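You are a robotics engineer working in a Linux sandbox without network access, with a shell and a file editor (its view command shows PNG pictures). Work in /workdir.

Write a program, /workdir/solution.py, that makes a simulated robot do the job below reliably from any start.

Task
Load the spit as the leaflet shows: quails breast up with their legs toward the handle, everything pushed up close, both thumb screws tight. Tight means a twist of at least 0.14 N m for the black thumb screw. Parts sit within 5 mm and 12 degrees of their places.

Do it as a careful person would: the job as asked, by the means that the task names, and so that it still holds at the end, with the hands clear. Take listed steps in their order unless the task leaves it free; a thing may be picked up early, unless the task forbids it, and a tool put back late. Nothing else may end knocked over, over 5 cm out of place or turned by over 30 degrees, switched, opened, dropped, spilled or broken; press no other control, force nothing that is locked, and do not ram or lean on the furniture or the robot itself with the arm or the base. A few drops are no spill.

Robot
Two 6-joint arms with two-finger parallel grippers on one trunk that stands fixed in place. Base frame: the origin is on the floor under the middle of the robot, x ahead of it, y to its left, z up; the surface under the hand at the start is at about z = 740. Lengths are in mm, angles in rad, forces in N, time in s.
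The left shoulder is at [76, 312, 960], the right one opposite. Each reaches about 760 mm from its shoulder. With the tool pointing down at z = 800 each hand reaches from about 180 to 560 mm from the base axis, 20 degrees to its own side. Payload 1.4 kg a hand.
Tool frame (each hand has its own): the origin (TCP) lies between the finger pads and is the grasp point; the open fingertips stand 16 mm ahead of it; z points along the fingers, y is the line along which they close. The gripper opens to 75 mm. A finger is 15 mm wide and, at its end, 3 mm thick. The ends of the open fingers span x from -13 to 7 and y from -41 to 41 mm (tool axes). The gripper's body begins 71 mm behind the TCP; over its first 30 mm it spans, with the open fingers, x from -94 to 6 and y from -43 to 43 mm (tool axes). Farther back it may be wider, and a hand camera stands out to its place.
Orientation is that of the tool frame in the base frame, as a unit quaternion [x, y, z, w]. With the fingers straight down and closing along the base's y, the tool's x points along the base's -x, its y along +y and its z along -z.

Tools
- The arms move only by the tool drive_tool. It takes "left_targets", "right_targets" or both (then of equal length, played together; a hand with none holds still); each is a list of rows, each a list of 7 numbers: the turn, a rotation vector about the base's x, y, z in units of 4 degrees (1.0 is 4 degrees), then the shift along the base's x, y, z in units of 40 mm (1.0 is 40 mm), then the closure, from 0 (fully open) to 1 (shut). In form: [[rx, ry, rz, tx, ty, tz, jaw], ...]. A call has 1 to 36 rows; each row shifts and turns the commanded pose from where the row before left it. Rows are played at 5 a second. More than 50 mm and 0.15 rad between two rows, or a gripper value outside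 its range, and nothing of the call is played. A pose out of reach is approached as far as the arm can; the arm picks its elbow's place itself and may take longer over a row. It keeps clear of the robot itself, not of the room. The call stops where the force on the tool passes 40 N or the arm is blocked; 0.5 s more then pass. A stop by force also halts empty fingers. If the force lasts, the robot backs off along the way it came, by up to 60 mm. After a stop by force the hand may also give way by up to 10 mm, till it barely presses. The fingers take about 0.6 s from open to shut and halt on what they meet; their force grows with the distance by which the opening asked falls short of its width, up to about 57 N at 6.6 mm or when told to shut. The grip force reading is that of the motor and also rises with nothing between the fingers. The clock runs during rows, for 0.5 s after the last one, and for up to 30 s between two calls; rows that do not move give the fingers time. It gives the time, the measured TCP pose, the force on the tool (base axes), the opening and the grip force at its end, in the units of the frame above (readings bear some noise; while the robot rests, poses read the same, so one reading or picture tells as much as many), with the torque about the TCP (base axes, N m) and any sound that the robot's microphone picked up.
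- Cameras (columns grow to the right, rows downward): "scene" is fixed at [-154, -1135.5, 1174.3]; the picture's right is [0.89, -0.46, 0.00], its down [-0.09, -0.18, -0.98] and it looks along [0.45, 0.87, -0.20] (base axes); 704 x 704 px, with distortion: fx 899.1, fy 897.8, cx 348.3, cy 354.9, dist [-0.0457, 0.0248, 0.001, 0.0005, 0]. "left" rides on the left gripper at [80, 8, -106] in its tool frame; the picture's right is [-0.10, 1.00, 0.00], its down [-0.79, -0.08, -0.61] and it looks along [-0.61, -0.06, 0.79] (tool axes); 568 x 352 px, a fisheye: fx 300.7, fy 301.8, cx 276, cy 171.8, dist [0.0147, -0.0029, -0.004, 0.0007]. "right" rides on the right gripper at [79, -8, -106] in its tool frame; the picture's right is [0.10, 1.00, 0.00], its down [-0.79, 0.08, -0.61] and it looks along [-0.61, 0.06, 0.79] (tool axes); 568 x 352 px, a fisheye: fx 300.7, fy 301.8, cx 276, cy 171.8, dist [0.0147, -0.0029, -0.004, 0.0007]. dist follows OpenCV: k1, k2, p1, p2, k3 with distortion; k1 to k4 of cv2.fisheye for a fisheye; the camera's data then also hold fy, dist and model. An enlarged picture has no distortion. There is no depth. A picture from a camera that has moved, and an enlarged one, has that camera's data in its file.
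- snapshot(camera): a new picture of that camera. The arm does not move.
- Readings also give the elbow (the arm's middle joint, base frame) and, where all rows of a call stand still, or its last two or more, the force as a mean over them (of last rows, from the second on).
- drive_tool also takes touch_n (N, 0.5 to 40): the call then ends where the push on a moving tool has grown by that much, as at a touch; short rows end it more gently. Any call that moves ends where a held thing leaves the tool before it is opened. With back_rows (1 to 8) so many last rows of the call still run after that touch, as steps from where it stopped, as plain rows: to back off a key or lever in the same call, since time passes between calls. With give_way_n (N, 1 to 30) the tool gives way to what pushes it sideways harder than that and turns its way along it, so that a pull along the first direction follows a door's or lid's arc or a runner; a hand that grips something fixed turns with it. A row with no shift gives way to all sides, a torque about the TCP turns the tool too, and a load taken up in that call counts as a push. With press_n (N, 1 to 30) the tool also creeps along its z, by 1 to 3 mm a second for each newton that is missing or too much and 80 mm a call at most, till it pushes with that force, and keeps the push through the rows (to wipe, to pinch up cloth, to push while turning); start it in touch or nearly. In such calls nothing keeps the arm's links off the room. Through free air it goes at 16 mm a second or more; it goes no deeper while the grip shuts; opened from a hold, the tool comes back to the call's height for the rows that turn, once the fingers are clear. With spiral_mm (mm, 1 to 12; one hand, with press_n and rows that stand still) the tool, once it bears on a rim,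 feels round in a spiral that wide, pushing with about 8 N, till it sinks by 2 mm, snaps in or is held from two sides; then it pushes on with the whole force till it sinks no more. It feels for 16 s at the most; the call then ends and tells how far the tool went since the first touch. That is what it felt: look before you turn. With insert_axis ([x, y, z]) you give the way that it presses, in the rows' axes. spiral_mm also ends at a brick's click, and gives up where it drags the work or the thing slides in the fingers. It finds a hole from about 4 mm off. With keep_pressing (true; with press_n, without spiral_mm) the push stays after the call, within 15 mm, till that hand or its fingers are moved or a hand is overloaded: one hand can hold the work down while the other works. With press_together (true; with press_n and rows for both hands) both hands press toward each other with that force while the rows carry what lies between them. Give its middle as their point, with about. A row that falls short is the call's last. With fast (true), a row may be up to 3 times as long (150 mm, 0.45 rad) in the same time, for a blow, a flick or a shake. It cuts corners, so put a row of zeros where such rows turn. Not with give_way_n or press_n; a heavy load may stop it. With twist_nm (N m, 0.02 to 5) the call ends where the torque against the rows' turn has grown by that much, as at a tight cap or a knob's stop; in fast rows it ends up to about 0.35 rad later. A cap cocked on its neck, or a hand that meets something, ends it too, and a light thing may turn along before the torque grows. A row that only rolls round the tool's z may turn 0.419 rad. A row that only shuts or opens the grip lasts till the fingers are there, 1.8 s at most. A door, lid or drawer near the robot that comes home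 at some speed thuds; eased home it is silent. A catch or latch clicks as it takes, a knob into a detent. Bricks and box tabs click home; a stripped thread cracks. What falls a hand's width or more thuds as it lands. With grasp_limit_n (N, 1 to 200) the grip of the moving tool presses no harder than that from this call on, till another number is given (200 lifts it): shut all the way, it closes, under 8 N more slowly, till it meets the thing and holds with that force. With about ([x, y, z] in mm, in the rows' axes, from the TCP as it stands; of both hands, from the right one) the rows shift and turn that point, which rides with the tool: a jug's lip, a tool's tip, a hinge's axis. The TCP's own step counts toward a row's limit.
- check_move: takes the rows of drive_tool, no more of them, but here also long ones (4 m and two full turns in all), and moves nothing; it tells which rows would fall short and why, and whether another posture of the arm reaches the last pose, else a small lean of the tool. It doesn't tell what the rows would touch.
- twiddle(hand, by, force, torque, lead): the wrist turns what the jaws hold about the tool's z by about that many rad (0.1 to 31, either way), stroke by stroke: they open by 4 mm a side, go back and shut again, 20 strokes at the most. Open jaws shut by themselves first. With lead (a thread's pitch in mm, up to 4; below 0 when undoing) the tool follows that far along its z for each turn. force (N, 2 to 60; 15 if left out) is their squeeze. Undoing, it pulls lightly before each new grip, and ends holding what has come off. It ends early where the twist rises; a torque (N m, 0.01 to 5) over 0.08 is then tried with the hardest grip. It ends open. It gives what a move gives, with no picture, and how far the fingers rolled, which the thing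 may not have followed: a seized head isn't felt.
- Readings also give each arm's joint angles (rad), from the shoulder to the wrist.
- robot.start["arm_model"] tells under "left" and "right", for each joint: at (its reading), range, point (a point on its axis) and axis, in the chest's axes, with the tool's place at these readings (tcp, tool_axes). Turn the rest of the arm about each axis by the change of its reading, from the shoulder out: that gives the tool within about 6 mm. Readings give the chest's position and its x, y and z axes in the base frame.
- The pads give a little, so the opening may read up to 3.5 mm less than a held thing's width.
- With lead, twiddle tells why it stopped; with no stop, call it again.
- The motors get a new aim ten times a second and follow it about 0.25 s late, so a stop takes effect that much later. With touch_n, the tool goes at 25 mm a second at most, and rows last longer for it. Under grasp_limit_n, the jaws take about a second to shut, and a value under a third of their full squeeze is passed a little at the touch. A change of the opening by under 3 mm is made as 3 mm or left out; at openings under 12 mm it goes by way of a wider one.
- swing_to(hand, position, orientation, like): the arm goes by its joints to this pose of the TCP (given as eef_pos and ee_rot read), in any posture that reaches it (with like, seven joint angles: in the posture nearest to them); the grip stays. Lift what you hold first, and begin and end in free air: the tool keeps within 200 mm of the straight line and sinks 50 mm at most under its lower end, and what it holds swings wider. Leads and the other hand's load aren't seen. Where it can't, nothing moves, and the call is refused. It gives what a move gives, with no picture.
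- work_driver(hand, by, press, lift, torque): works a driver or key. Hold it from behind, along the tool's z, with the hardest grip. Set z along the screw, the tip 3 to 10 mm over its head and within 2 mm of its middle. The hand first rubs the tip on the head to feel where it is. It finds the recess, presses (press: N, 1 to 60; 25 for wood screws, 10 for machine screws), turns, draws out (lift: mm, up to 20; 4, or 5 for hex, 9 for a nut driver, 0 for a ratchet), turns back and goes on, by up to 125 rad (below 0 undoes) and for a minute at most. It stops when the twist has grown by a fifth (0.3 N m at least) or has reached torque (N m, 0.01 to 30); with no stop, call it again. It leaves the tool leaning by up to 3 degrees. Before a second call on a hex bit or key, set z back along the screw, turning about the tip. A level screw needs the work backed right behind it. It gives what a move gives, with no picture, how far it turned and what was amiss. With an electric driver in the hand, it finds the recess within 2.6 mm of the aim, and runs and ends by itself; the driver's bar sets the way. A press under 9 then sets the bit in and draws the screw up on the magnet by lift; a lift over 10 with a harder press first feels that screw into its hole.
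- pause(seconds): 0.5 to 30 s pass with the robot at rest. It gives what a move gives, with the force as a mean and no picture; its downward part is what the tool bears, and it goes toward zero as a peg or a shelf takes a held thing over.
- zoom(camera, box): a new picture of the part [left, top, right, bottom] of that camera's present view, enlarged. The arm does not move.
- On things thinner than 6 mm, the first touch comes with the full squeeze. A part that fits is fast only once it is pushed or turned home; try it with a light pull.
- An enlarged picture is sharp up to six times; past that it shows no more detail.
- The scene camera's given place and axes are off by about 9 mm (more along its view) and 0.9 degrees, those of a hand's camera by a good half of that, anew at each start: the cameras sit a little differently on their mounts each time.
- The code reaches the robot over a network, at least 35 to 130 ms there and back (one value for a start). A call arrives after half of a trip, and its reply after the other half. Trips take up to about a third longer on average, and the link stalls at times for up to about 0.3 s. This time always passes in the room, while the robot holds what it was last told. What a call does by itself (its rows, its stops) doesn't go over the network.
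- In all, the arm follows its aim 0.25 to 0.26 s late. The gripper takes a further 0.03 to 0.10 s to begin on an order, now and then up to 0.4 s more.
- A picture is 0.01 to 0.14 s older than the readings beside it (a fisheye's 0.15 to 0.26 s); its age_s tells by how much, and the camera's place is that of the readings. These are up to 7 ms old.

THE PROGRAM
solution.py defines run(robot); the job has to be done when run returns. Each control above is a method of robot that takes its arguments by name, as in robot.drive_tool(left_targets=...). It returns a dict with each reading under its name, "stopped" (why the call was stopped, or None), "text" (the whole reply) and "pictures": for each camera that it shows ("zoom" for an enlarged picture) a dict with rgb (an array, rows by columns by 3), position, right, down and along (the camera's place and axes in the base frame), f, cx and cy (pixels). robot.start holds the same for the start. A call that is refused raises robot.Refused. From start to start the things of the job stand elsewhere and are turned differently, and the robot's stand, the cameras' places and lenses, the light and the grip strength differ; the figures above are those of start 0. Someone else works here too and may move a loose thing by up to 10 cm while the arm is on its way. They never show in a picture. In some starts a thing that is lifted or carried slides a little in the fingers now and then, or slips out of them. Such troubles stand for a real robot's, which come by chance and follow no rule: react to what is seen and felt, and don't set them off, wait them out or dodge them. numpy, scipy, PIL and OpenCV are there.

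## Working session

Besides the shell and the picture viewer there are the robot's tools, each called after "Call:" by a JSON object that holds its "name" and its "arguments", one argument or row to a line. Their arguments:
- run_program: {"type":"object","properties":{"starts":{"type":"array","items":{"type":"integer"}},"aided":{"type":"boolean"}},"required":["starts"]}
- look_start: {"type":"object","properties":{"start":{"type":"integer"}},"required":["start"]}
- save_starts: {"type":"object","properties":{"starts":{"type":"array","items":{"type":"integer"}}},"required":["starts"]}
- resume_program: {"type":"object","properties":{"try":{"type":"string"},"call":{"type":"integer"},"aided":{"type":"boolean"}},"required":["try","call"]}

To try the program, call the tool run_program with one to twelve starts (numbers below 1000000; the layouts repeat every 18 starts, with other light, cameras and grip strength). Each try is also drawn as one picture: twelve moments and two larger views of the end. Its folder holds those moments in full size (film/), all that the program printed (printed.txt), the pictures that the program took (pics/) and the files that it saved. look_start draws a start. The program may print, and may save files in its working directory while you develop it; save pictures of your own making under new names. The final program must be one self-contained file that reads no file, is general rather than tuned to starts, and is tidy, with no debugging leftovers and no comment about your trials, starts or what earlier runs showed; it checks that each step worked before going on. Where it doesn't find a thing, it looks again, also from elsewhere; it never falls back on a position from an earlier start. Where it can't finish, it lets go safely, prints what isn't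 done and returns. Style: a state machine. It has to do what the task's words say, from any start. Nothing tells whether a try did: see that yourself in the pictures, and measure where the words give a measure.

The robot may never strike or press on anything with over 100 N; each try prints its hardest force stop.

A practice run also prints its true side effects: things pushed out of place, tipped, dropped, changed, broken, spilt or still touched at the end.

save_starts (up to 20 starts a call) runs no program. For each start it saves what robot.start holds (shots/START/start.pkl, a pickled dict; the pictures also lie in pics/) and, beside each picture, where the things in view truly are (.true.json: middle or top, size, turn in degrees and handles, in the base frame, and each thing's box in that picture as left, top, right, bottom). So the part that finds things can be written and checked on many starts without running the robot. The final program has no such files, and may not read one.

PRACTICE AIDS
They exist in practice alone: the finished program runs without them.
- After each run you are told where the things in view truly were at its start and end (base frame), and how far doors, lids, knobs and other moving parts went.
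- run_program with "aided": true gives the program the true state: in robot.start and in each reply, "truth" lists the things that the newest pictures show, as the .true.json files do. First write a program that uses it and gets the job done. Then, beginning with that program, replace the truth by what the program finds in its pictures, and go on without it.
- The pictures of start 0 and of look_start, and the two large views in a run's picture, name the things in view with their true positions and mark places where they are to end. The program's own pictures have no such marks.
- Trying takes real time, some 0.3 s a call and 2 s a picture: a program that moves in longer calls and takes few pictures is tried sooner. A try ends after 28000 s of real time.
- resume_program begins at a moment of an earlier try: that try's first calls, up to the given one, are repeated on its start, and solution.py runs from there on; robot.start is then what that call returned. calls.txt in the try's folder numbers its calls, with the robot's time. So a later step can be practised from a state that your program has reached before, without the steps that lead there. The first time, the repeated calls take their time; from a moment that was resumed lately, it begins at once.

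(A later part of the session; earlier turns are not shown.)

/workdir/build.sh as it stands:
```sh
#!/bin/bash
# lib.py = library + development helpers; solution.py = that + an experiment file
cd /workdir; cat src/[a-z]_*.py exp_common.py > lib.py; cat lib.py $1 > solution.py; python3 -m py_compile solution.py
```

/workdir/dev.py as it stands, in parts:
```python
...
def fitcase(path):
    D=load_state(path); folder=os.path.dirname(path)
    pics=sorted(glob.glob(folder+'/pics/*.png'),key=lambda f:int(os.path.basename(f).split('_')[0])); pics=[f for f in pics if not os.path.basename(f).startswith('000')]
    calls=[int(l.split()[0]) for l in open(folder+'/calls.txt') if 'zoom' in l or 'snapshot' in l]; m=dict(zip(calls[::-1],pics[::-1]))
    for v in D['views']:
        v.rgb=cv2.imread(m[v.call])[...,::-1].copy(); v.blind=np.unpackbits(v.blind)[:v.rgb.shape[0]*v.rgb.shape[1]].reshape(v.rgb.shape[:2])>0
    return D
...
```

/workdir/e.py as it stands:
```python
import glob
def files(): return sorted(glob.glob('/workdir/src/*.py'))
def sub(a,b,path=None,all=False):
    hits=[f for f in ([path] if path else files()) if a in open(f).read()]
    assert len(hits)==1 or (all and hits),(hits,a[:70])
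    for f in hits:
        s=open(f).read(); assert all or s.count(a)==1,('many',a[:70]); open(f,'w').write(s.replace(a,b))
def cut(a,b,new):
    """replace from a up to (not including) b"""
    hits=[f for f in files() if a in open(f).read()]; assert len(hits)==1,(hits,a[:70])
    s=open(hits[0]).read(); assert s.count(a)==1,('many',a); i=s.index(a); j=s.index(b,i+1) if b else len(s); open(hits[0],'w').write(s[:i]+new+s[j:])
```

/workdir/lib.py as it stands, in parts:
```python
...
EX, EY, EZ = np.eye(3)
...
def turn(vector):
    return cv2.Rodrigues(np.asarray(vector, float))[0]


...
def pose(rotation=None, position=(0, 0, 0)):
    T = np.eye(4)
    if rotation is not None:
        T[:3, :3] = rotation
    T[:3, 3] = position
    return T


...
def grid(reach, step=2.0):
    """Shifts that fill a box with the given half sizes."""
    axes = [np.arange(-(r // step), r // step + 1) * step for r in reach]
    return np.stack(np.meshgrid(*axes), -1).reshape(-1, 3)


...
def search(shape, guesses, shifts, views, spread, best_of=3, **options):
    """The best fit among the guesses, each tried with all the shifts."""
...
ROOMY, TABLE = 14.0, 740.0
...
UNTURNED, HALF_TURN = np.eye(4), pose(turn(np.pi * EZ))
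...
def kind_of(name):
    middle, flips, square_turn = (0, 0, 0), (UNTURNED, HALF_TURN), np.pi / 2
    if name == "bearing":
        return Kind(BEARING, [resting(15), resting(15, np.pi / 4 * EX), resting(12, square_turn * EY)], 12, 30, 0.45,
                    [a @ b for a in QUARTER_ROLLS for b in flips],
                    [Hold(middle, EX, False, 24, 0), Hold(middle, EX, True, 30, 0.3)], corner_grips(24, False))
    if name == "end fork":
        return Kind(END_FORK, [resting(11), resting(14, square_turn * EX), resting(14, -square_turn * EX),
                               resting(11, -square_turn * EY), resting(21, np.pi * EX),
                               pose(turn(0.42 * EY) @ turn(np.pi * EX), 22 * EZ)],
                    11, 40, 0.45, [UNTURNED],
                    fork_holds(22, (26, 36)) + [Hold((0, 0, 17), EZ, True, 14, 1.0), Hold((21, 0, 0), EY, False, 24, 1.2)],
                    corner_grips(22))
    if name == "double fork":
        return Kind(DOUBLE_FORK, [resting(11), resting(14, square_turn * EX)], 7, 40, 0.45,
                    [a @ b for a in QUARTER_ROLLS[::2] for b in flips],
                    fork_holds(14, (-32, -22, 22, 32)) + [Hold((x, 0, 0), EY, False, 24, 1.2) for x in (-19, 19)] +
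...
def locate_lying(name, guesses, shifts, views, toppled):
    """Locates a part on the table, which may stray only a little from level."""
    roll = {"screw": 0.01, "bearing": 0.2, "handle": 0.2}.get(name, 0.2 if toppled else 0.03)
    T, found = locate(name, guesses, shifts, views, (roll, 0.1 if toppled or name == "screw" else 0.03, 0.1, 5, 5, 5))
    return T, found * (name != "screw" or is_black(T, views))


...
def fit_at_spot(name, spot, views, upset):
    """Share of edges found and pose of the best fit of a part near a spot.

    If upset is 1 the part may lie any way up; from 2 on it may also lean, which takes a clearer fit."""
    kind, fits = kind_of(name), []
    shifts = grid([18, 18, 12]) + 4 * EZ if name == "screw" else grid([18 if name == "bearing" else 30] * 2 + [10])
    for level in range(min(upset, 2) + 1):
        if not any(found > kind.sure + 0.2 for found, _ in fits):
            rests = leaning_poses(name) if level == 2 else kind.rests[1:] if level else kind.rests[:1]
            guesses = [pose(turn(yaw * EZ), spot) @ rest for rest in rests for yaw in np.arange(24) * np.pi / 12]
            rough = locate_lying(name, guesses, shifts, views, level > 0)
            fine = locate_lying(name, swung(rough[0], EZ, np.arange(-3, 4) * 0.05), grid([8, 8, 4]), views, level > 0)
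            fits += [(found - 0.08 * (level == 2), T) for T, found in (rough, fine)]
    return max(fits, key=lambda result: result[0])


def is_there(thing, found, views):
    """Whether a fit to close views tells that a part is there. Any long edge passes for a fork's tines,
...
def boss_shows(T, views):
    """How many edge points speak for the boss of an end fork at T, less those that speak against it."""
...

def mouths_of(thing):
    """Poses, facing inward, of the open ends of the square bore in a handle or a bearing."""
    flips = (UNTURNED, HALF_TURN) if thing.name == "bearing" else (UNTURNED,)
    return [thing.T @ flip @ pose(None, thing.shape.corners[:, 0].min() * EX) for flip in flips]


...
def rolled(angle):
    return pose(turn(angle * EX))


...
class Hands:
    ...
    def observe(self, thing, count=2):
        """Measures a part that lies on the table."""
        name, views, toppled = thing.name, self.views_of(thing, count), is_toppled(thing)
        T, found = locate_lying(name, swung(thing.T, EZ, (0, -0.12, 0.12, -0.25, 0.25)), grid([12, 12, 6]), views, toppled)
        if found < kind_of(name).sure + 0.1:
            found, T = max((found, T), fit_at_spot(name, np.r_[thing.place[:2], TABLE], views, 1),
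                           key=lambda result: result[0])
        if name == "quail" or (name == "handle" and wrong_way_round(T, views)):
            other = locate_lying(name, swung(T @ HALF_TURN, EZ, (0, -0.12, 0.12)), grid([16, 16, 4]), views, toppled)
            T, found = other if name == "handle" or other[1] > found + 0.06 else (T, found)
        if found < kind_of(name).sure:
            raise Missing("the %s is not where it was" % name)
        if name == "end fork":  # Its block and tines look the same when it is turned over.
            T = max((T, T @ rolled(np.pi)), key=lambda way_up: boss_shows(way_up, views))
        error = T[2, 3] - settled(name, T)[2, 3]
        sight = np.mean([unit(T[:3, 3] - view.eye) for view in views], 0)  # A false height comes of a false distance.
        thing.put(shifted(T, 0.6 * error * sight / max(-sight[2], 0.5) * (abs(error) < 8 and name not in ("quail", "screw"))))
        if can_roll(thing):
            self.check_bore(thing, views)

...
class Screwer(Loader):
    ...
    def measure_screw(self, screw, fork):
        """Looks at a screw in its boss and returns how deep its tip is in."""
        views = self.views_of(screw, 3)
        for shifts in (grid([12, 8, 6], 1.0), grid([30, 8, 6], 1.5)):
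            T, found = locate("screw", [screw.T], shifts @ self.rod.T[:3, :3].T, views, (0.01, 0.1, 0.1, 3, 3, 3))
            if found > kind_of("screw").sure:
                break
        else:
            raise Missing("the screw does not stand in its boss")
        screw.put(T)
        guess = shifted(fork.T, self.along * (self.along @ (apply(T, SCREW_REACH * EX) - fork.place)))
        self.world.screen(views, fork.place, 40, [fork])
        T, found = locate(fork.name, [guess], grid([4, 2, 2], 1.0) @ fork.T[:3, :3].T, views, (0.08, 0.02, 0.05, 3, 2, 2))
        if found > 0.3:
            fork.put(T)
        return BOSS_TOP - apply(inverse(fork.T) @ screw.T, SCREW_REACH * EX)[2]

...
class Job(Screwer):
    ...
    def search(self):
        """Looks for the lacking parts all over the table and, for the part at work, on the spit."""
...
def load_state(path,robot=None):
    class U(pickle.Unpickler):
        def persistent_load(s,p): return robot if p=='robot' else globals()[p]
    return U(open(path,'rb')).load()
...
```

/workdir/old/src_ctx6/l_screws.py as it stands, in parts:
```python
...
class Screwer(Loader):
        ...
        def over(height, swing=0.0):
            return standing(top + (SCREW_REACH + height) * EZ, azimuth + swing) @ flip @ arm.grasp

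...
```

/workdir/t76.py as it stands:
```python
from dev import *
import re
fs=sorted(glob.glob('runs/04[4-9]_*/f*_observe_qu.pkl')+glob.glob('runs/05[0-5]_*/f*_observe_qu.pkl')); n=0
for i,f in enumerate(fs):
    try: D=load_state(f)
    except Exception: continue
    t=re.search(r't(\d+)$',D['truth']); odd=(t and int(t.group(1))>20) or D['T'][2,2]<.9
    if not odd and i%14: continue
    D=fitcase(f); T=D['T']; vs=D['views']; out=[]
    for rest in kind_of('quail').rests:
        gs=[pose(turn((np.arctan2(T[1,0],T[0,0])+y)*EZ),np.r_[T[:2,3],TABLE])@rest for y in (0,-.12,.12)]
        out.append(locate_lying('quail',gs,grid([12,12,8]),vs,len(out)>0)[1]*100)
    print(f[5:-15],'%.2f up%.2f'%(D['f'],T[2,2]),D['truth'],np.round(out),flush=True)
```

View /workdir/v/b.png

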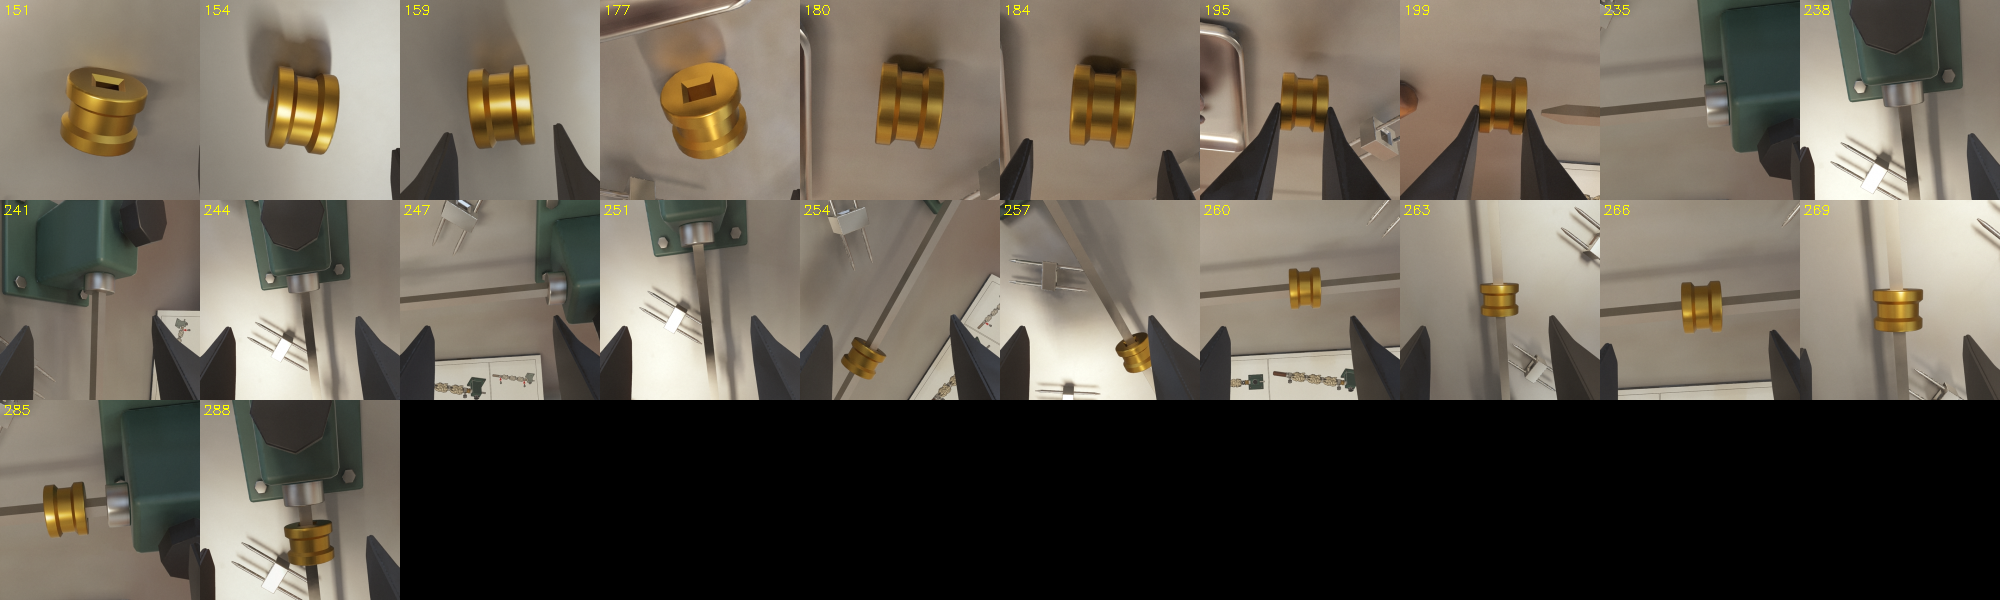

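View /workdir/v/a.png

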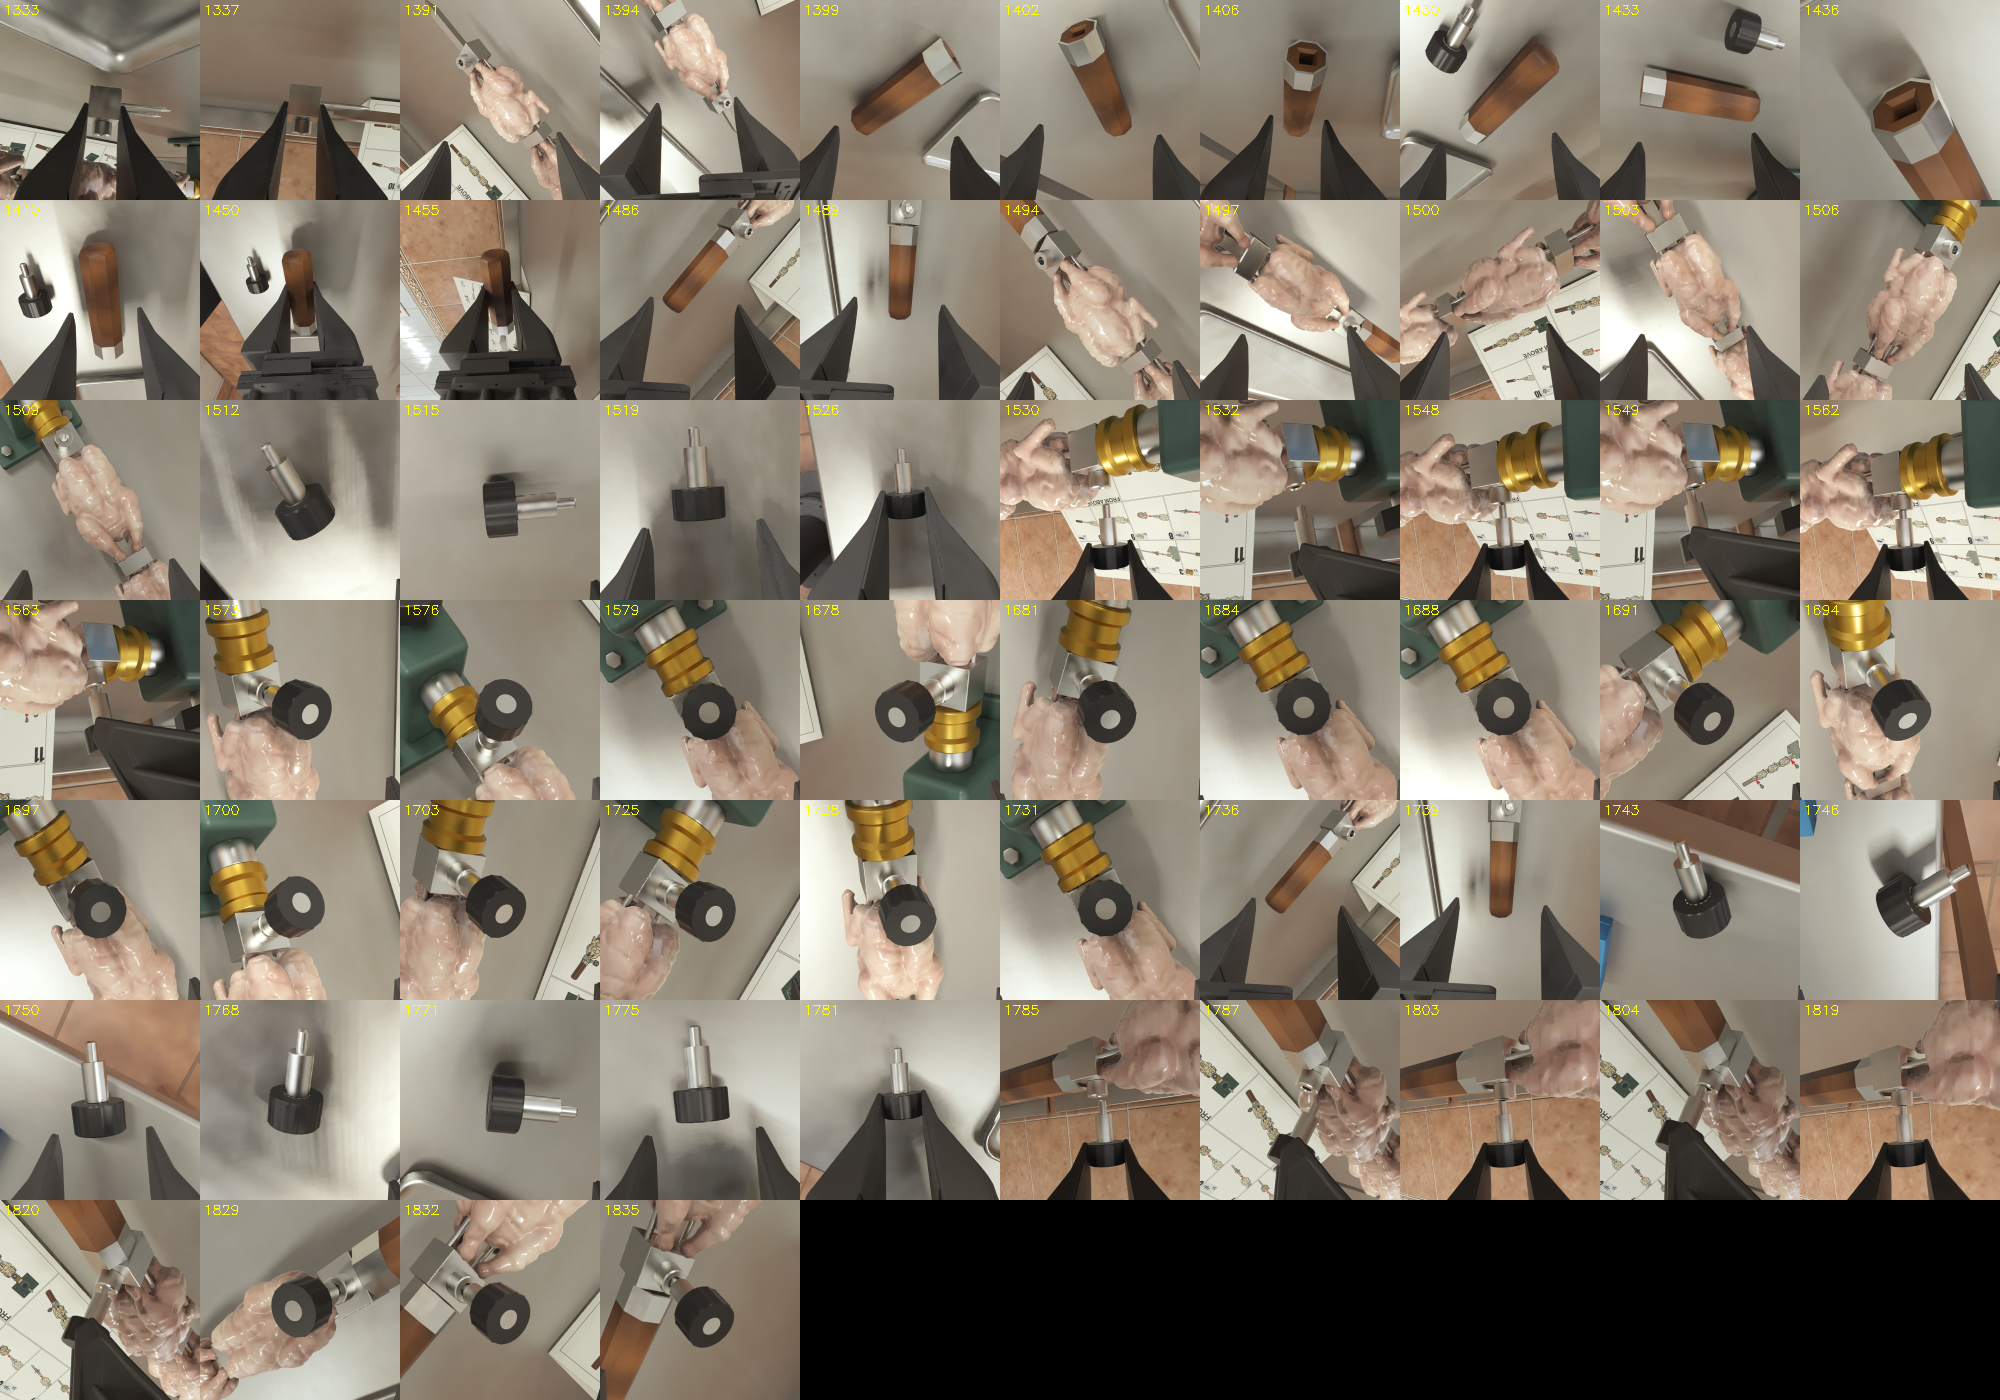

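```bash
cd /workdir && sed -i 's/^    D=fitcase(f); T=/    try: D=fitcase(f)\n    except Exception: continue\n    T=/' t76.py && (timeout 500 python t76.py > o1.txt 2>&1 &) ; cat runs/049_*/log.txt runs/05[0-5]_*/log.txt | grep "measure_screw screw" | awk '{print $4}' | sort | uniq -c | tr '\n' ';'; echo; grep "measure_screw screw 0.[0-4]" runs/049_*/log.txt runs/05[0-5]_*/log.txt | cut -c6-190; for s in 48 49 53; do grep -B14 "TROUBLE.*bearing is not seen" runs/054_start$s/log.txt | grep -v "rod_error\|CHECK\|STATE\|fit_on" | head -6 | cut -c1-170; grep "on rod bearing" runs/054_start$s/log.txt | head -1 | cut -c1-170; done; sleep 100; cat o1.txt
```

```text
      1 0.13;      2 0.14;      4 0.15;      9 0.16;      9 0.17;      5 0.18;      7 0.19;     12 0.20;      6 0.21;      8 0.22;      3 0.23;      3 0.24;      1 0.29;      1 0.41;      1 0.42;      1 0.50;      1 0.51;      2 0.53;      3 0.55;      1 0.57;      3 0.58;      2 0.59;      2 0.60;      2 0.61;      2 0.62;      4 0.63;      5 0.64;      5 0.65;      7 0.66;      5 0.67;      6 0.68;      9 0.69;      6 0.70;      7 0.71;      7 0.72;      9 0.73;      8 0.74;      4 0.75;      8 0.76;      9 0.77;      3 0.78;      5 0.79;     10 0.80;     12 0.81;      3 0.82;      8 0.83;     13 0.84;      7 0.85;     12 0.86;      9 0.87;      7 0.88;      5 0.89;      5 0.90;     10 0.91;      5 0.92;      6 0.93;      1 0.94;      1 0.95;
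049_start4/log.txt:1862   measure_screw screw 0.41 [486.0 22.8 873.1] y113.8 r[-0.0 -0.8 -0.5] d[-2.3 -2.9 -0.1] TRUE [490, 21, 857] y87 t0
049_start4/log.txt:1862   measure_screw screw 0.42 [486.0 22.8 873.1] y112.1 r[-0.0 -0.8 -0.5] d[-2.3 -2.9 -0.1] TRUE [490, 21, 857] y87 t0
049_start8/log.txt:1577   measure_screw screw 0.22 [520.9 -17.4 859.1] y-141.1 r[-0.0 0.7 0.8] d[5.8 4.0 7.9] TRUE [385, 118, 753] y-171 t90
049_start8/log.txt:1577   measure_screw screw 0.18 [536.1 -29.1 866.4] y-46.4 r[-0.0 2.8 -0.3] d[-1.8 1.7 -11.0] TRUE [385, 118, 753] y-171 t90
049_start8/log.txt:1587   measure_screw screw 0.19 [537.7 -14.3 860.9] y158.4 r[0.0 -0.3 0.1] d[3.8 -10.0 -1.9] TRUE [385, 118, 753] y-171 t90
049_start8/log.txt:1587   measure_screw screw 0.20 [537.0 -14.2 861.7] y5.9 r[0.0 1.6 -1.4] d[3.0 -9.5 -1.3] TRUE [385, 118, 753] y-171 t90
049_start8/log.txt:1642   measure_screw screw 0.22 [535.9 -29.4 867.3] y116.6 r[0.0 -0.1 -0.1] d[0.9 3.3 0.1] TRUE [385, 118, 753] y-171 t90
049_start8/log.txt:1642   measure_screw screw 0.22 [535.9 -29.4 867.3] y116.6 r[0.0 -0.1 -0.1] d[0.9 3.3 0.1] TRUE [385, 118, 753] y-171 t90
050_start23/log.txt:1427   measure_screw screw 0.22 [537.4 209.4 873.1] y-22.0 r[0.0 0.9 1.4] d[-0.4 -10.8 -4.7] TRUE [525, 154, 753] y-95 t90
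050_start23/log.txt:1427   measure_screw screw 0.23 [537.3 210.2 869.4] y62.4 r[-0.0 1.4 -0.8] d[3.3 -11.5 -5.2] TRUE [525, 154, 753] y-95 t90
050_start23/log.txt:1437   measure_screw screw 0.19 [538.5 209.3 867.6] y-6.6 r[-0.0 1.7 1.6] d[5.1 -10.0 -5.4] TRUE [525, 154, 753] y-95 t90
050_start23/log.txt:1437   measure_screw screw 0.18 [539.6 197.5 867.2] y10.1 r[-0.0 1.6 0.7] d[5.6 -0.8 2.0] TRUE [525, 154, 753] y-95 t90
050_start23/log.txt:1783   measure_screw screw 0.21 [539.2 -118.1 865.7] y132.9 r[-0.0 -1.0 -1.1] d[3.2 -11.1 0.9] TRUE [744, 76, 753] y-20 t90
050_start23/log.txt:1783   measure_screw screw 0.20 [538.9 -117.7 863.8] y127.6 r[0.0 -0.6 -0.8] d[5.2 -11.5 1.2] TRUE [744, 76, 753] y-20 t90
050_start23/log.txt:1934   measure_screw screw 0.23 [538.6 -121.9 867.3] y18.1 r[0.0 1.6 -0.5] d[1.6 -7.2 1.5] TRUE [744, 76, 753] y-20 t90
050_start23/log.txt:1934   measure_screw screw 0.24 [538.7 -122.0 867.4] y13.5 r[0.0 1.9 -0.5] d[1.6 -7.2 1.4] TRUE [744, 76, 753] y-20 t90
050_start23/log.txt:2084   measure_screw screw 0.19 [532.8 -124.3 867.2] y-127.6 r[0.0 -0.2 0.3] d[1.7 -4.9 7.3] TRUE [744, 76, 753] y-20 t90
050_start23/log.txt:2084   measure_screw screw 0.20 [533.1 -125.3 867.3] y98.5 r[0.0 -0.4 -2.4] d[1.6 -3.9 7.0] TRUE [744, 76, 753] y-20 t90
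050_start23/log.txt:2234   measure_screw screw 0.20 [538.8 -122.0 866.7] y-2.6 r[-0.0 2.5 0.1] d[2.2 -7.1 1.3] TRUE [744, 76, 753] y-20 t90
050_start23/log.txt:2234   measure_screw screw 0.21 [538.8 -122.6 867.5] y-5.3 r[0.0 2.3 0.2] d[1.4 -6.5 1.3] TRUE [744, 76, 753] y-20 t90
050_start23/log.txt:2384   measure_screw screw 0.24 [539.2 -121.8 865.5] y18.2 r[0.0 2.6 -0.9] d[3.4 -7.4 1.0] TRUE [744, 76, 753] y-20 t90
050_start23/log.txt:2384   measure_screw screw 0.18 [537.1 -103.6 868.4] y150.7 r[0.0 -1.6 -0.9] d[0.5 -25.5 3.0] TRUE [744, 76, 753] y-20 t90
050_start23/log.txt:2535   measure_screw screw 0.21 [539.0 -122.1 865.7] y26.1 r[0.0 1.5 -0.7] d[3.2 -7.1 1.2] TRUE [744, 76, 753] y-20 t90
050_start23/log.txt:2535   measure_screw screw 0.22 [538.7 -121.8 866.5] y-13.1 r[0.0 2.5 0.6] d[2.4 -7.4 1.5] TRUE [744, 76, 753] y-20 t90
050_start23/log.txt:2685   measure_screw screw 0.19 [546.0 -125.9 870.2] y168.8 r[-0.0 -1.3 -0.3] d[-1.3 -3.3 -5.9] TRUE [744, 76, 753] y-20 t90
050_start23/log.txt:2685   measure_screw screw 0.19 [546.0 -125.9 870.1] y179.6 r[-0.0 -1.3 -0.0] d[-1.1 -3.3 -5.9] TRUE [744, 76, 753] y-20 t90
050_start26/log.txt:1579   measure_screw screw 0.21 [535.8 -18.3 875.7] y-15.8 r[-0.0 -2.4 -1.6] d[-6.9 -4.2 2.0] TRUE [463, -80, 753] y47 t90
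050_start26/log.txt:1579   measure_screw screw 0.20 [536.1 -17.7 876.2] y-35.5 r[0.0 -2.2 -0.8] d[-7.3 -4.7 2.1] TRUE [463, -80, 753] y47 t90
050_start26/log.txt:1589   measure_screw screw 0.22 [535.4 -14.4 863.8] y-46.5 r[0.0 1.3 -0.2] d[4.8 -6.7 6.0] TRUE [463, -80, 753] y47 t90
050_start26/log.txt:1589   measure_screw screw 0.21 [535.3 -14.0 863.8] y-40.0 r[-0.0 0.5 -0.8] d[4.8 -6.9 6.3] TRUE [463, -80, 753] y47 t90
050_start26/log.txt:1697   measure_screw screw 0.20 [535.0 -29.9 866.2] y-104.5 r[0.0 -1.0 0.3] d[6.2 2.5 -1.8] TRUE [629, -148, 753] y-6 t90
050_start26/log.txt:1697   measure_screw screw 0.18 [535.2 -29.9 865.8] y-143.1 r[-0.0 -1.2 0.5] d[6.6 2.3 -2.0] TRUE [629, -148, 753] y-6 t90
050_start26/log.txt:1707   measure_screw screw 0.29 [534.5 -14.3 866.0] y-6.4 r[-0.0 0.5 -1.4] d[6.2 -8.1 9.6] TRUE [629, -148, 753] y-6 t90
050_start26/log.txt:1707   measure_screw screw 0.22 [535.2 -14.7 866.4] y-86.9 r[0.0 1.2 2.0] d[5.8 -8.3 8.8] TRUE [629, -148, 753] y-6 t90
050_start26/log.txt:1790   measure_screw screw 0.20 [538.9 -17.7 873.0] y5.5 r[-0.0 0.6 -0.1] d[-2.5 -7.9 -5.3] TRUE [629, -148, 753] y-6 t90
050_start26/log.txt:1790   measure_screw screw 0.20 [539.7 -16.7 871.8] y-111.2 r[0.0 -0.5 1.4] d[-1.4 -8.8 -6.1] TRUE [629, -148, 753] y-6 t90
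050_start26/log.txt:2016   measure_screw screw 0.20 [536.1 -18.6 877.7] y33.2 r[0.0 -0.3 -1.1] d[-5.8 -5.9 4.4] TRUE [594, -64, 776] y-129 t136
050_start26/log.txt:2016   measure_screw screw 0.20 [536.3 -18.9 877.4] y69.2 r[-0.0 -0.8 -1.1] d[-5.5 -5.7 4.1] TRUE [594, -64, 776] y-129 t136
050_start26/log.txt:2026   measure_screw screw 0.21 [536.3 -17.8 865.6] y71.0 r[0.0 -1.1 -1.6] d[6.3 -6.6 5.0] TRUE [594, -64, 776] y-129 t136
050_start26/log.txt:2026   measure_screw screw 0.24 [536.6 -17.2 865.2] y117.1 r[-0.0 -1.4 -0.5] d[6.6 -7.3 5.1] TRUE [594, -64, 776] y-129 t136
050_start28/log.txt:2073   measure_screw screw 0.17 [538.7 -127.4 873.3] y111.1 r[-0.0 0.8 -0.9] d[-3.2 1.5 -8.9] TRUE [459, -245, 753] y-178 t90
050_start28/log.txt:2073   measure_screw screw 0.17 [538.7 -126.8 872.8] y105.9 r[-0.0 0.8 -0.6] d[-2.8 1.1 -9.4] TRUE [459, -245, 753] y-178 t90
050_start28/log.txt:2083   measure_screw screw 0.19 [525.7 -134.4 872.5] y108.5 r[0.0 0.5 -0.2] d[-2.3 -2.7 5.2] TRUE [459, -245, 753] y-178 t90
050_start28/log.txt:2083   measure_screw screw 0.16 [524.6 -130.8 865.7] y-155.2 r[0.0 -0.8 0.0] d[4.5 -6.0 3.4] TRUE [459, -245, 753] y-178 t90
050_start28/log.txt:2171   measure_screw screw 0.20 [534.6 -120.8 871.2] y12.1 r[0.0 1.3 -0.3] d[-1.2 -4.5 0.2] TRUE [459, -245, 753] y-178 t90
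050_start28/log.txt:2171   measure_screw screw 0.22 [534.3 -120.7 869.8] y58.3 r[-0.0 0.1 -0.2] d[0.2 -4.7 0.4] TRUE [459, -245, 753] y-178 t90
050_start29/log.txt:1626   measure_screw screw 0.20 [534.1 262.3 868.6] y-9.3 r[-0.0 0.4 -0.5] d[1.2 -6.7 1.9] TRUE [470, 284, 753] y-114 t90
050_start29/log.txt:1626   measure_screw screw 0.23 [534.1 268.6 870.8] y118.6 r[0.0 -0.3 -0.6] d[-1.0 -12.5 4.3] TRUE [470, 284, 753] y-114 t90
050_start29/log.txt:1636   measure_screw screw 0.18 [535.1 261.7 868.9] y-142.5 r[0.0 -1.1 1.6] d[0.9 -6.6 0.8] TRUE [470, 284, 753] y-114 t90
050_start29/log.txt:1636   measure_screw screw 0.19 [526.0 234.3 869.8] y-131.9 r[0.0 -0.8 1.9] d[0.2 22.3 -1.4] TRUE [470, 284, 753] y-114 t90
050_start31/log.txt:1612   measure_screw screw 0.14 [587.4 -33.2 862.7] y78.2 r[-0.0 0.1 -0.5] d[5.5 5.4 -2.8] TRUE [590, 304, 852] y-146 t0
050_start31/log.txt:1612   measure_screw screw 0.13 [587.2 -32.8 863.3] y-18.3 r[-0.0 0.7 0.2] d[4.9 5.0 -2.6] TRUE [590, 304, 852] y-146 t0
050_start31/log.txt:1753   measure_screw screw 0.17 [587.7 -32.6 861.7] y-135.2 r[-0.0 -0.7 0.7] d[6.4 4.7 -3.1] TRUE [590, 304, 852] y-146 t0
050_start31/log.txt:1753   measure_screw screw 0.16 [587.6 -32.8 861.8] y-169.7 r[-0.0 -0.8 0.1] d[6.4 5.0 -3.0] TRUE [590, 304, 852] y-146 t0
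050_start31/log.txt:1895   measure_screw screw 0.17 [587.1 -32.2 862.9] y-172.9 r[0.0 -1.5 0.2] d[5.3 4.4 -2.5] TRUE [590, 304, 852] y-146 t0
050_start31/log.txt:1895   measure_screw screw 0.16 [586.1 -32.9 864.7] y94.3 r[-0.0 -0.1 -1.0] d[3.4 5.1 -1.6] TRUE [590, 304, 852] y-146 t0
050_start31/log.txt:2045   measure_screw screw 0.15 [585.8 -32.4 865.0] y-37.5 r[-0.0 0.8 0.6] d[3.2 4.6 -1.2] TRUE [590, 304, 852] y-146 t0
050_start31/log.txt:2045   measure_screw screw 0.16 [585.6 -32.6 865.3] y138.3 r[-0.0 -0.5 -0.5] d[2.9 4.8 -1.0] TRUE [590, 304, 852] y-146 t0
050_start31/log.txt:2196   measure_screw screw 0.17 [587.3 -32.9 863.1] y158.3 r[0.0 -1.0 -0.4] d[5.1 5.1 -2.7] TRUE [590, 304, 852] y-146 t0
050_start31/log.txt:2196   measure_screw screw 0.17 [586.9 -32.8 863.7] y-143.7 r[-0.0 -0.6 0.5] d[4.5 4.9 -2.4] TRUE [590, 304, 852] y-146 t0
050_start31/log.txt:2346   measure_screw screw 0.17 [586.5 -33.0 864.3] y107.9 r[0.0 -0.1 -0.3] d[3.9 5.2 -1.9] TRUE [590, 304, 852] y-146 t0
050_start31/log.txt:2346   measure_screw screw 0.17 [587.4 -32.8 862.4] y-91.1 r[-0.0 -0.0 0.4] d[5.8 4.9 -2.9] TRUE [590, 304, 852] y-146 t0
050_start31/log.txt:2496   measure_screw screw 0.15 [586.7 -33.1 863.9] y95.2 r[0.0 -0.1 -0.8] d[4.3 5.3 -2.1] TRUE [590, 304, 852] y-146 t0
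050_start31/log.txt:2496   measure_screw screw 0.16 [588.6 -31.5 861.6] y32.2 r[-0.0 0.3 -0.2] d[6.6 3.7 -4.0] TRUE [590, 304, 852] y-146 t0
050_start31/log.txt:2646   measure_screw screw 0.16 [587.4 -32.6 862.6] y163.8 r[0.0 -1.0 -0.3] d[5.6 4.8 -2.8] TRUE [590, 304, 852] y-146 t0
050_start31/log.txt:2646   measure_screw screw 0.14 [587.3 -31.8 863.0] y-125.0 r[-0.0 -0.8 1.2] d[5.2 4.0 -2.8] TRUE [590, 304, 852] y-146 t0
050_start31/log.txt:2797   measure_screw screw 0.15 [587.4 -33.4 861.5] y105.4 r[0.0 -0.4 -1.5] d[6.7 5.5 -2.9] TRUE [590, 304, 852] y-146 t0
050_start31/log.txt:2797   measure_screw screw 0.16 [587.6 -33.1 861.5] y123.7 r[-0.0 -0.6 -0.9] d[6.6 5.3 -3.1] TRUE [590, 304, 852] y-146 t0
050_start31/log.txt:2947   measure_screw screw 0.17 [586.6 -33.0 863.7] y-165.7 r[-0.0 -0.8 0.2] d[4.4 5.2 -2.0] TRUE [590, 304, 852] y-146 t0
050_start31/log.txt:2947   measure_screw screw 0.16 [586.0 -33.0 864.7] y90.8 r[-0.0 -0.0 -0.8] d[3.4 5.2 -1.4] TRUE [590, 304, 852] y-146 t0
050_start31/log.txt:3098   measure_screw screw 0.15 [587.7 -32.4 862.1] y-174.5 r[-0.0 -1.7 0.2] d[6.1 4.6 -3.1] TRUE [590, 304, 852] y-146 t0
050_start31/log.txt:3098   measure_screw screw 0.16 [587.2 -32.6 863.2] y170.0 r[-0.0 -1.1 -0.2] d[5.0 4.8 -2.6] TRUE [590, 304, 852] y-146 t0
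 435   slide right 17.1/17.0 r[-0.2 -0.2 -0.3] d[-0.4 -0.0 -0.6] 23.8
 437   slide right 109.7/108.0 r[0.1 -0.6 -0.3] d[1.3 0.0 2.4] 23.8
 437   let_go bearing [307.3 1.5 2.6] x[-57.3 0.3 0.1] z[0.1 -0.6 57.3]
 440   best_reach left [18.7 -19.6 13.0] x[0.0 -35.6 -44.9] z[-12.5 43.8 -34.8] from 316 to 3 goal 3 0.1s
 459   slide left 296.6/312.6 r[-1.1 -0.1 -0.4] d[0.3 0.0 2.2] 0.4
 469 TROUBLE Missing the bearing is not seen on the rod ['_run_module_as_main', '_run_code', '<module>', 'inspect', 'measure_on_rod']
 476   on rod bearing [21.0 -0.2 0.2] x[-57.2 2.9 0.5] z[0.5 0.3 57.3] roll 0 TRUE [640, 321, 819] y87 t0
 892   slide right 57.3/56.0 r[0.3 0.5 0.1] d[0.9 0.0 0.6] 23.7
 892   let_go bearing [356.1 0.7 0.5] x[-57.3 -0.1 0.3] z[0.3 0.5 57.3]
 895   best_reach right [18.7 -19.6 13.0] x[0.0 -35.6 -44.9] z[-12.5 43.8 -34.8] from 364 to 184 goal 3 0.0s
 904   slide right 182.6/180.0 r[0.5 -0.0 -0.2] d[0.5 0.0 1.5] 0.0
 906   best_reach left [18.7 -15.9 17.3] x[-0.0 -45.3 -35.1] z[-12.5 34.3 -44.2] from 190 to 3 goal 3 0.2s
 921   slide left 186.3/186.6 r[0.9 -0.7 -0.2] d[3.1 -1.0 6.6] 0.0
 961   on rod bearing [248.6 0.0 -0.0] x[-57.2 3.2 0.4] z[0.4 0.3 57.3] roll 0 TRUE [590, 92, 819] y-93 t0
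 616   slide right 20.6/17.0 r[0.3 0.0 0.3] d[-0.7 0.1 0.4] 23.5
 619   slide right 191.6/192.0 r[0.3 -0.2 0.0] d[-0.3 -0.0 -0.7] 23.5
 619   let_go bearing [218.7 -0.2 -0.7] x[57.3 0.0 -0.3] z[0.3 -0.2 57.3]
 622   best_reach right [18.7 -21.1 9.8] x[0.0 -28.5 -49.7] z[-12.5 48.5 -27.8] from 227 to 3 goal 3 0.1s
 636   slide right 224.5/224.0 r[0.1 0.1 0.2] d[2.0 0.0 0.9] 0.0
 646 TROUBLE Missing the bearing is not seen on the rod ['_run_module_as_main', '_run_code', '<module>', 'inspect', 'measure_on_rod']
 671   on rod bearing [160.5 -0.0 -0.1] x[57.2 -3.3 -0.2] z[0.1 -0.5 57.3] roll 1 TRUE [590, 28, 819] y-93 t0
048_start1/f0684 0.24 up-0.06 TRUE [480, -322, 767] y-91 t106 [29. 24. 24. 27. 28. 26. 23. 26.]
048_start1/f0706 0.29 up-0.24 TRUE [480, -322, 767] y-91 t106 [25. 27. 25. 30. 27. 26. 28. 26.]
048_start1/f0732 0.19 up1.00 TRUE [477, -311, 767] y-89 t106 [19. 18. 19. 18. 18. 17. 17. 23.]
048_start1/f0754 0.27 up-0.25 TRUE [477, -311, 767] y-89 t106 [29. 23. 25. 26. 29. 31. 22. 25.]
048_start1/f0781 0.27 up1.00 TRUE [358, -4, 767] y121 t106 [28. 25. 29. 28. 28. 28. 26. 32.]
048_start1/f0791 0.22 up-0.12 TRUE [358, -4, 767] y121 t106 [26. 29. 23. 26. 29. 26. 26. 29.]
048_start1/f1159 0.27 up-0.30 TRUE [358, -4, 767] y121 t106 [30. 26. 28. 28. 26. 26. 29. 31.]
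048_start1/f1189 0.20 up-0.03 TRUE [584, -145, 770] y-24 t62 [26. 22. 22. 30. 22. 24. 22. 29.]
048_start1/f1199 0.25 up-1.00 TRUE [584, -145, 770] y-24 t62 [26. 23. 22. 26. 22. 27. 21. 26.]
048_start10/f0470 0.29 up1.00 TRUE [380, -260, 771] y-97 t0 [28. 31. 33. 31. 38. 34. 34. 38.]
048_start14/f0539 0.27 up1.00 TRUE [456, -311, 771] y-84 t0 [28. 27. 29. 27. 25. 25. 29. 30.]
048_start6/f0909 0.30 up1.00 TRUE [299, -89, 771] y-83 t0 [31. 28. 32. 28. 35. 31. 27. 27.]
049_start15/f0546 0.25 up1.00 TRUE [294, -150, 771] y-96 t0 [28. 29. 36. 32. 32. 31. 32. 33.]
049_start7/f0544 0.31 up1.00 TRUE [377, -332, 771] y-99 t0 [31. 34. 30. 37. 30. 35. 34. 37.]
050_start23/f0712 0.32 up1.00 TRUE [346, -128, 771] y-87 t0 [30. 29. 31. 32. 33. 29. 35. 39.]
050_start29/f0720 0.27 up1.00 TRUE [388, -252, 771] y-92 t0 [28. 26. 26. 26. 26. 27. 25. 27.]
050_start35/f0619 0.27 up-0.15 TRUE [439, -326, 771] y-104 t0 [26. 24. 25. 26. 27. 28. 26. 26.]
054_start21/f0993 0.27 up1.00 TRUE [370, -136, 771] y-90 t0 [29. 31. 34. 27. 31. 27. 24. 29.]
054_start33/f0504 0.26 up1.00 TRUE [283, -243, 771] y-91 t0 [29. 31. 32. 30. 32. 33. 32. 30.]
054_start48/f0873 0.29 up1.00 TRUE [450, -148, 771] y-97 t0 [33. 28. 29. 31. 34. 35. 31. 35.]
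055_start38/f0825 0.29 up1.00 TRUE [390, -165, 771] y-94 t0 [29. 28. 31. 33. 34. 34. 28. 29.]
055_start50/f0536 0.35 up1.00 TRUE [455, -313, 771] y-77 t0 [35. 28. 32. 31. 29. 29. 28. 32.]
055_start50/f0782 0.18 up-0.84 TRUE [430, -238, 771] y-89 t105 [16. 20. 17. 18. 18. 15. 16. 15.]
055_start54/f0506 0.24 up1.00 TRUE [405, -378, 767] y87 t0 [30. 29. 33. 29. 24. 31. 23. 30.]
055_start81/f0668 0.35 up1.00 TRUE [360, -370, 771] y-96 t0 [27. 26. 34. 34. 31. 36. 25. 34.]
```

```bash
cd /workdir && cat > t76.py <<'E'
from dev import *
import re
fs=sorted(glob.glob('runs/04[4-9]_*/f*_observe_qu.pkl')+glob.glob('runs/05[0-5]_*/f*_observe_qu.pkl')); n=0
for i,f in enumerate(fs):
    try: D=load_state(f)
    except Exception: continue
    t=re.search(r't(\d+)$',D['truth']); odd=(t and int(t.group(1))>20) or D['T'][2,2]<.9
    if not odd and i%14: continue
    n+=1
    if n%2!=int(sys.argv[1]): continue
    try: D=fitcase(f)
    except Exception: continue
    T=D['guesses'][0]@HALF_TURN; vs=D['views']; out=[]
    for rest in kind_of('quail').rests:
        gs=[pose(turn((np.arctan2(T[1,0],T[0,0])+y)*EZ),np.r_[T[:2,3],TABLE])@rest for y in (0,-.12,.12)]
        out.append(locate_lying('quail',gs,grid([12,12,8]),vs,len(out)>0)[1]*100)
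    print(f[5:-15],'up%.2f'%(T[2,2]),D['truth'],np.round(out),flush=True)
E
(timeout 400 python t76.py 0 > o1.txt 2>&1 &); timeout 400 python t76.py 1; sleep 8; cat o1.txt
```

```text
048_start1/f0684 up-0.06 TRUE [480, -322, 767] y-91 t106 [31. 25. 28. 28. 29. 51. 27. 29.]
048_start1/f0732 up1.00 TRUE [477, -311, 767] y-89 t106 [21. 17. 18. 17. 19. 17. 19. 17.]
048_start1/f0781 up1.00 TRUE [358, -4, 767] y121 t106 [33. 34. 34. 29. 34. 30. 32. 29.]
048_start1/f1159 up-0.22 TRUE [358, -4, 767] y121 t106 [33. 28. 28. 30. 31. 46. 29. 31.]
048_start1/f1199 up-1.00 TRUE [584, -145, 770] y-24 t62 [25. 23. 22. 26. 43. 27. 25. 27.]
048_start14/f0539 up1.00 TRUE [456, -311, 771] y-84 t0 [69. 28. 29. 29. 33. 29. 29. 32.]
049_start15/f0546 up1.00 TRUE [294, -150, 771] y-96 t0 [81. 33. 32. 31. 35. 36. 32. 34.]
050_start23/f0712 up1.00 TRUE [346, -128, 771] y-87 t0 [68. 41. 33. 35. 32. 33. 32. 33.]
050_start35/f0619 up-0.14 TRUE [439, -326, 771] y-104 t0 [28. 26. 31. 27. 26. 30. 29. 28.]
054_start33/f0504 up1.00 TRUE [283, -243, 771] y-91 t0 [71. 31. 33. 33. 35. 30. 32. 31.]
055_start38/f0825 up1.00 TRUE [390, -165, 771] y-94 t0 [75. 30. 30. 36. 28. 34. 39. 32.]
055_start50/f0782 up-0.84 TRUE [430, -238, 771] y-89 t105 [15. 19. 18. 18. 20. 16. 17. 14.]
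055_start81/f0668 up1.00 TRUE [360, -370, 771] y-96 t0 [74. 30. 35. 33. 35. 36. 34. 33.]
048_start1/f0706 up-0.26 TRUE [480, -322, 767] y-91 t106 [30. 22. 28. 28. 29. 51. 29. 32.]
048_start1/f0754 up-0.28 TRUE [477, -311, 767] y-89 t106 [30. 24. 33. 27. 28. 57. 35. 34.]
048_start1/f0791 up-0.13 TRUE [358, -4, 767] y121 t106 [32. 31. 24. 30. 27. 59. 31. 29.]
048_start1/f1189 up-0.04 TRUE [584, -145, 770] y-24 t62 [22. 21. 20. 24. 39. 23. 25. 29.]
048_start10/f0470 up1.00 TRUE [380, -260, 771] y-97 t0 [81. 37. 36. 33. 36. 38. 35. 35.]
048_start6/f0909 up1.00 TRUE [299, -89, 771] y-83 t0 [74. 34. 30. 35. 33. 36. 36. 34.]
049_start7/f0544 up1.00 TRUE [377, -332, 771] y-99 t0 [72. 36. 33. 34. 43. 30. 32. 34.]
050_start29/f0720 up1.00 TRUE [388, -252, 771] y-92 t0 [78. 31. 30. 31. 35. 34. 30. 35.]
054_start21/f0993 up1.00 TRUE [370, -136, 771] y-90 t0 [76. 28. 31. 35. 30. 31. 27. 28.]
054_start48/f0873 up1.00 TRUE [450, -148, 771] y-97 t0 [73. 35. 35. 31. 36. 41. 36. 34.]
055_start50/f0536 up1.00 TRUE [455, -313, 771] y-77 t0 [83. 38. 33. 39. 35. 36. 34. 36.]
055_start54/f0506 up1.00 TRUE [405, -378, 767] y87 t0 [71. 27. 34. 34. 29. 28. 32. 32.]
```

```bash
cd /workdir && cat > ed32.py <<'E'
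from e import *
sub('''def mouths_of(thing):''','''def true_way_up(T, views):
    """An end fork's block and tines look the same when it is turned over; only its boss tells which way up it is."""
    return max((T, T @ rolled(np.pi)), key=lambda way_up: boss_shows(way_up, views) + 2 * way_up[2, 2])


def mouths_of(thing):''')
sub('''        if name == "end fork":  # Its block and tines look the same when it is turned over.
            T = max((T, T @ rolled(np.pi)), key=lambda way_up: boss_shows(way_up, views))
''','''        if name == "end fork":
            T = true_way_up(T, views)
''')
sub('''    return max(fits, key=lambda result: result[0])


def is_there''','''    found, T = max(fits, key=lambda result: result[0])
    return found, true_way_up(T, views) if name == "end fork" and upset else T


def is_there''')
sub('''            if found > kind_of("screw").sure:
                break''','''            if found > 0.37:
                break''')
E
python ed32.py && ./build.sh exp9.py && sed -i 's/^Loader.rod_error=.*/&\nG["true_way_up"]=lambda T,v:T/' mock.py && (timeout 200 python mock.py 10 > m1.txt 2>&1 &); cat > t77.py <<'E'
from dev import *
fs=sorted(glob.glob('runs/05[45]_*/f*_observe_en.pkl'))[::4]+['runs/054_start48/f1326_observe_en.pkl','runs/054_start42/f1005_observe_en.pkl','runs/054_start42/f1031_observe_en.pkl']
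for f in fs:
    D=fitcase(f)
    if D['f']>.4:
        t0=time.time(); s,T=fit_at_spot('end fork',np.r_[D['T'][:2,3]+5,TABLE],D['views'],1); print(f[5:-15],'%.2f up%.1f z%.0f'%(s,T[2,2],T[2,3]),D['truth'][-4:],'%.1fs'%(time.time()-t0),end=' | ',flush=True)
E
timeout 300 python t77.py; cat m1.txt | tail -3; timeout 100 python lint.py; awk 'NF>4' runs/056_start106/calls.txt | head; cat runs/056_start106/printed.txt
```

```text
054_start19/f0248 0.78 up1.0 z751 5 t0 0.5s | 054_start21/f0351 0.71 up1.0 z752 7 t0 0.5s | 054_start21/f1128 0.83 up1.0 z750 7 t0 0.5s | 054_start21/f1199 0.80 up1.0 z749 0 t0 0.5s | 054_start32/f0156 0.58 up1.0 z749 8 t0 1.3s | 054_start32/f0403 0.78 up1.0 z753 3 t0 0.5s | 054_start32/f1137 0.75 up1.0 z752 1 t0 0.5s | 054_start36/f1691 0.81 up1.0 z751 7 t0 0.4s | 054_start41/f1017 0.78 up1.0 z751 9 t0 0.5s | 054_start42/f0920 0.83 up1.0 z750 6 t0 0.5s | 054_start42/f1005 0.87 up1.0 z749 7 t0 0.4s | 054_start42/f1092 0.80 up1.0 z751 9 t0 0.5s | 054_start48/f1294 0.55 up1.0 z748 7 t0 1.5s | 054_start49/f1005 0.64 up1.0 z750 4 t0 1.3s | 054_start53/f0187 0.47 up1.0 z760 3 t0 1.3s | 054_start53/f1339 0.70 up1.0 z753 5 t0 0.4s | 055_start38/f0272 0.69 up1.0 z750 5 t0 0.5s | 055_start40/f0952 0.70 up1.0 z752 9 t0 0.5s | 055_start44/f1248 0.80 up1.0 z750 1 t0 0.5s | 055_start47/f1076 0.82 up1.0 z751 2 t0 0.4s | 055_start50/f0207 0.63 up1.0 z750 8 t0 1.2s | 055_start50/f0464 0.77 up1.0 z752 1 t0 0.4s | 055_start52/f0561 0.76 up1.0 z751 8 t0 0.4s | 055_start54/f0367 0.78 up1.0 z752 7 t0 0.4s | 055_start66/f0383 0.77 up1.0 z750 2 t0 0.4s | 055_start67/f0324 0.72 up1.0 z754 3 t0 0.5s | 055_start71/f0364 0.72 up1.0 z750 2 t0 0.5s | 055_start81/f0407 0.78 up1.0 z750 0 t0 0.4s | 054_start48/f1326 0.81 up1.0 z749 5 t0 0.4s | 054_start42/f1005 0.87 up1.0 z749 7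 t0 0.4s | 054_start42/f1031 0.82 up-0.0 z756  t90 1.1s |    lift cost 3.0 screw left transfer
   transfer screw [592.1 219. ] -> [400.  45.] clear 1s
   transfer end fork [615.1 138.6] -> [365.  10.] clear 2s
unused globals []
unknown attrs ['CORNER', 'SIZE', 'STEP']
unused attrs ['__doc__', 'advance', 'back_off', 'change_hands', 'close_up', 'fetch', 'find_parts', 'gauge', 'give_up', 'inspect', 'recover', 'review', 'set_screw', 'shoot', 'turn_screw']
bad call take 1012
long lines []
Trouble in state advance: the quail has slipped out of the left hand
Trouble in state fetch: the fingers do not get round the screw
```

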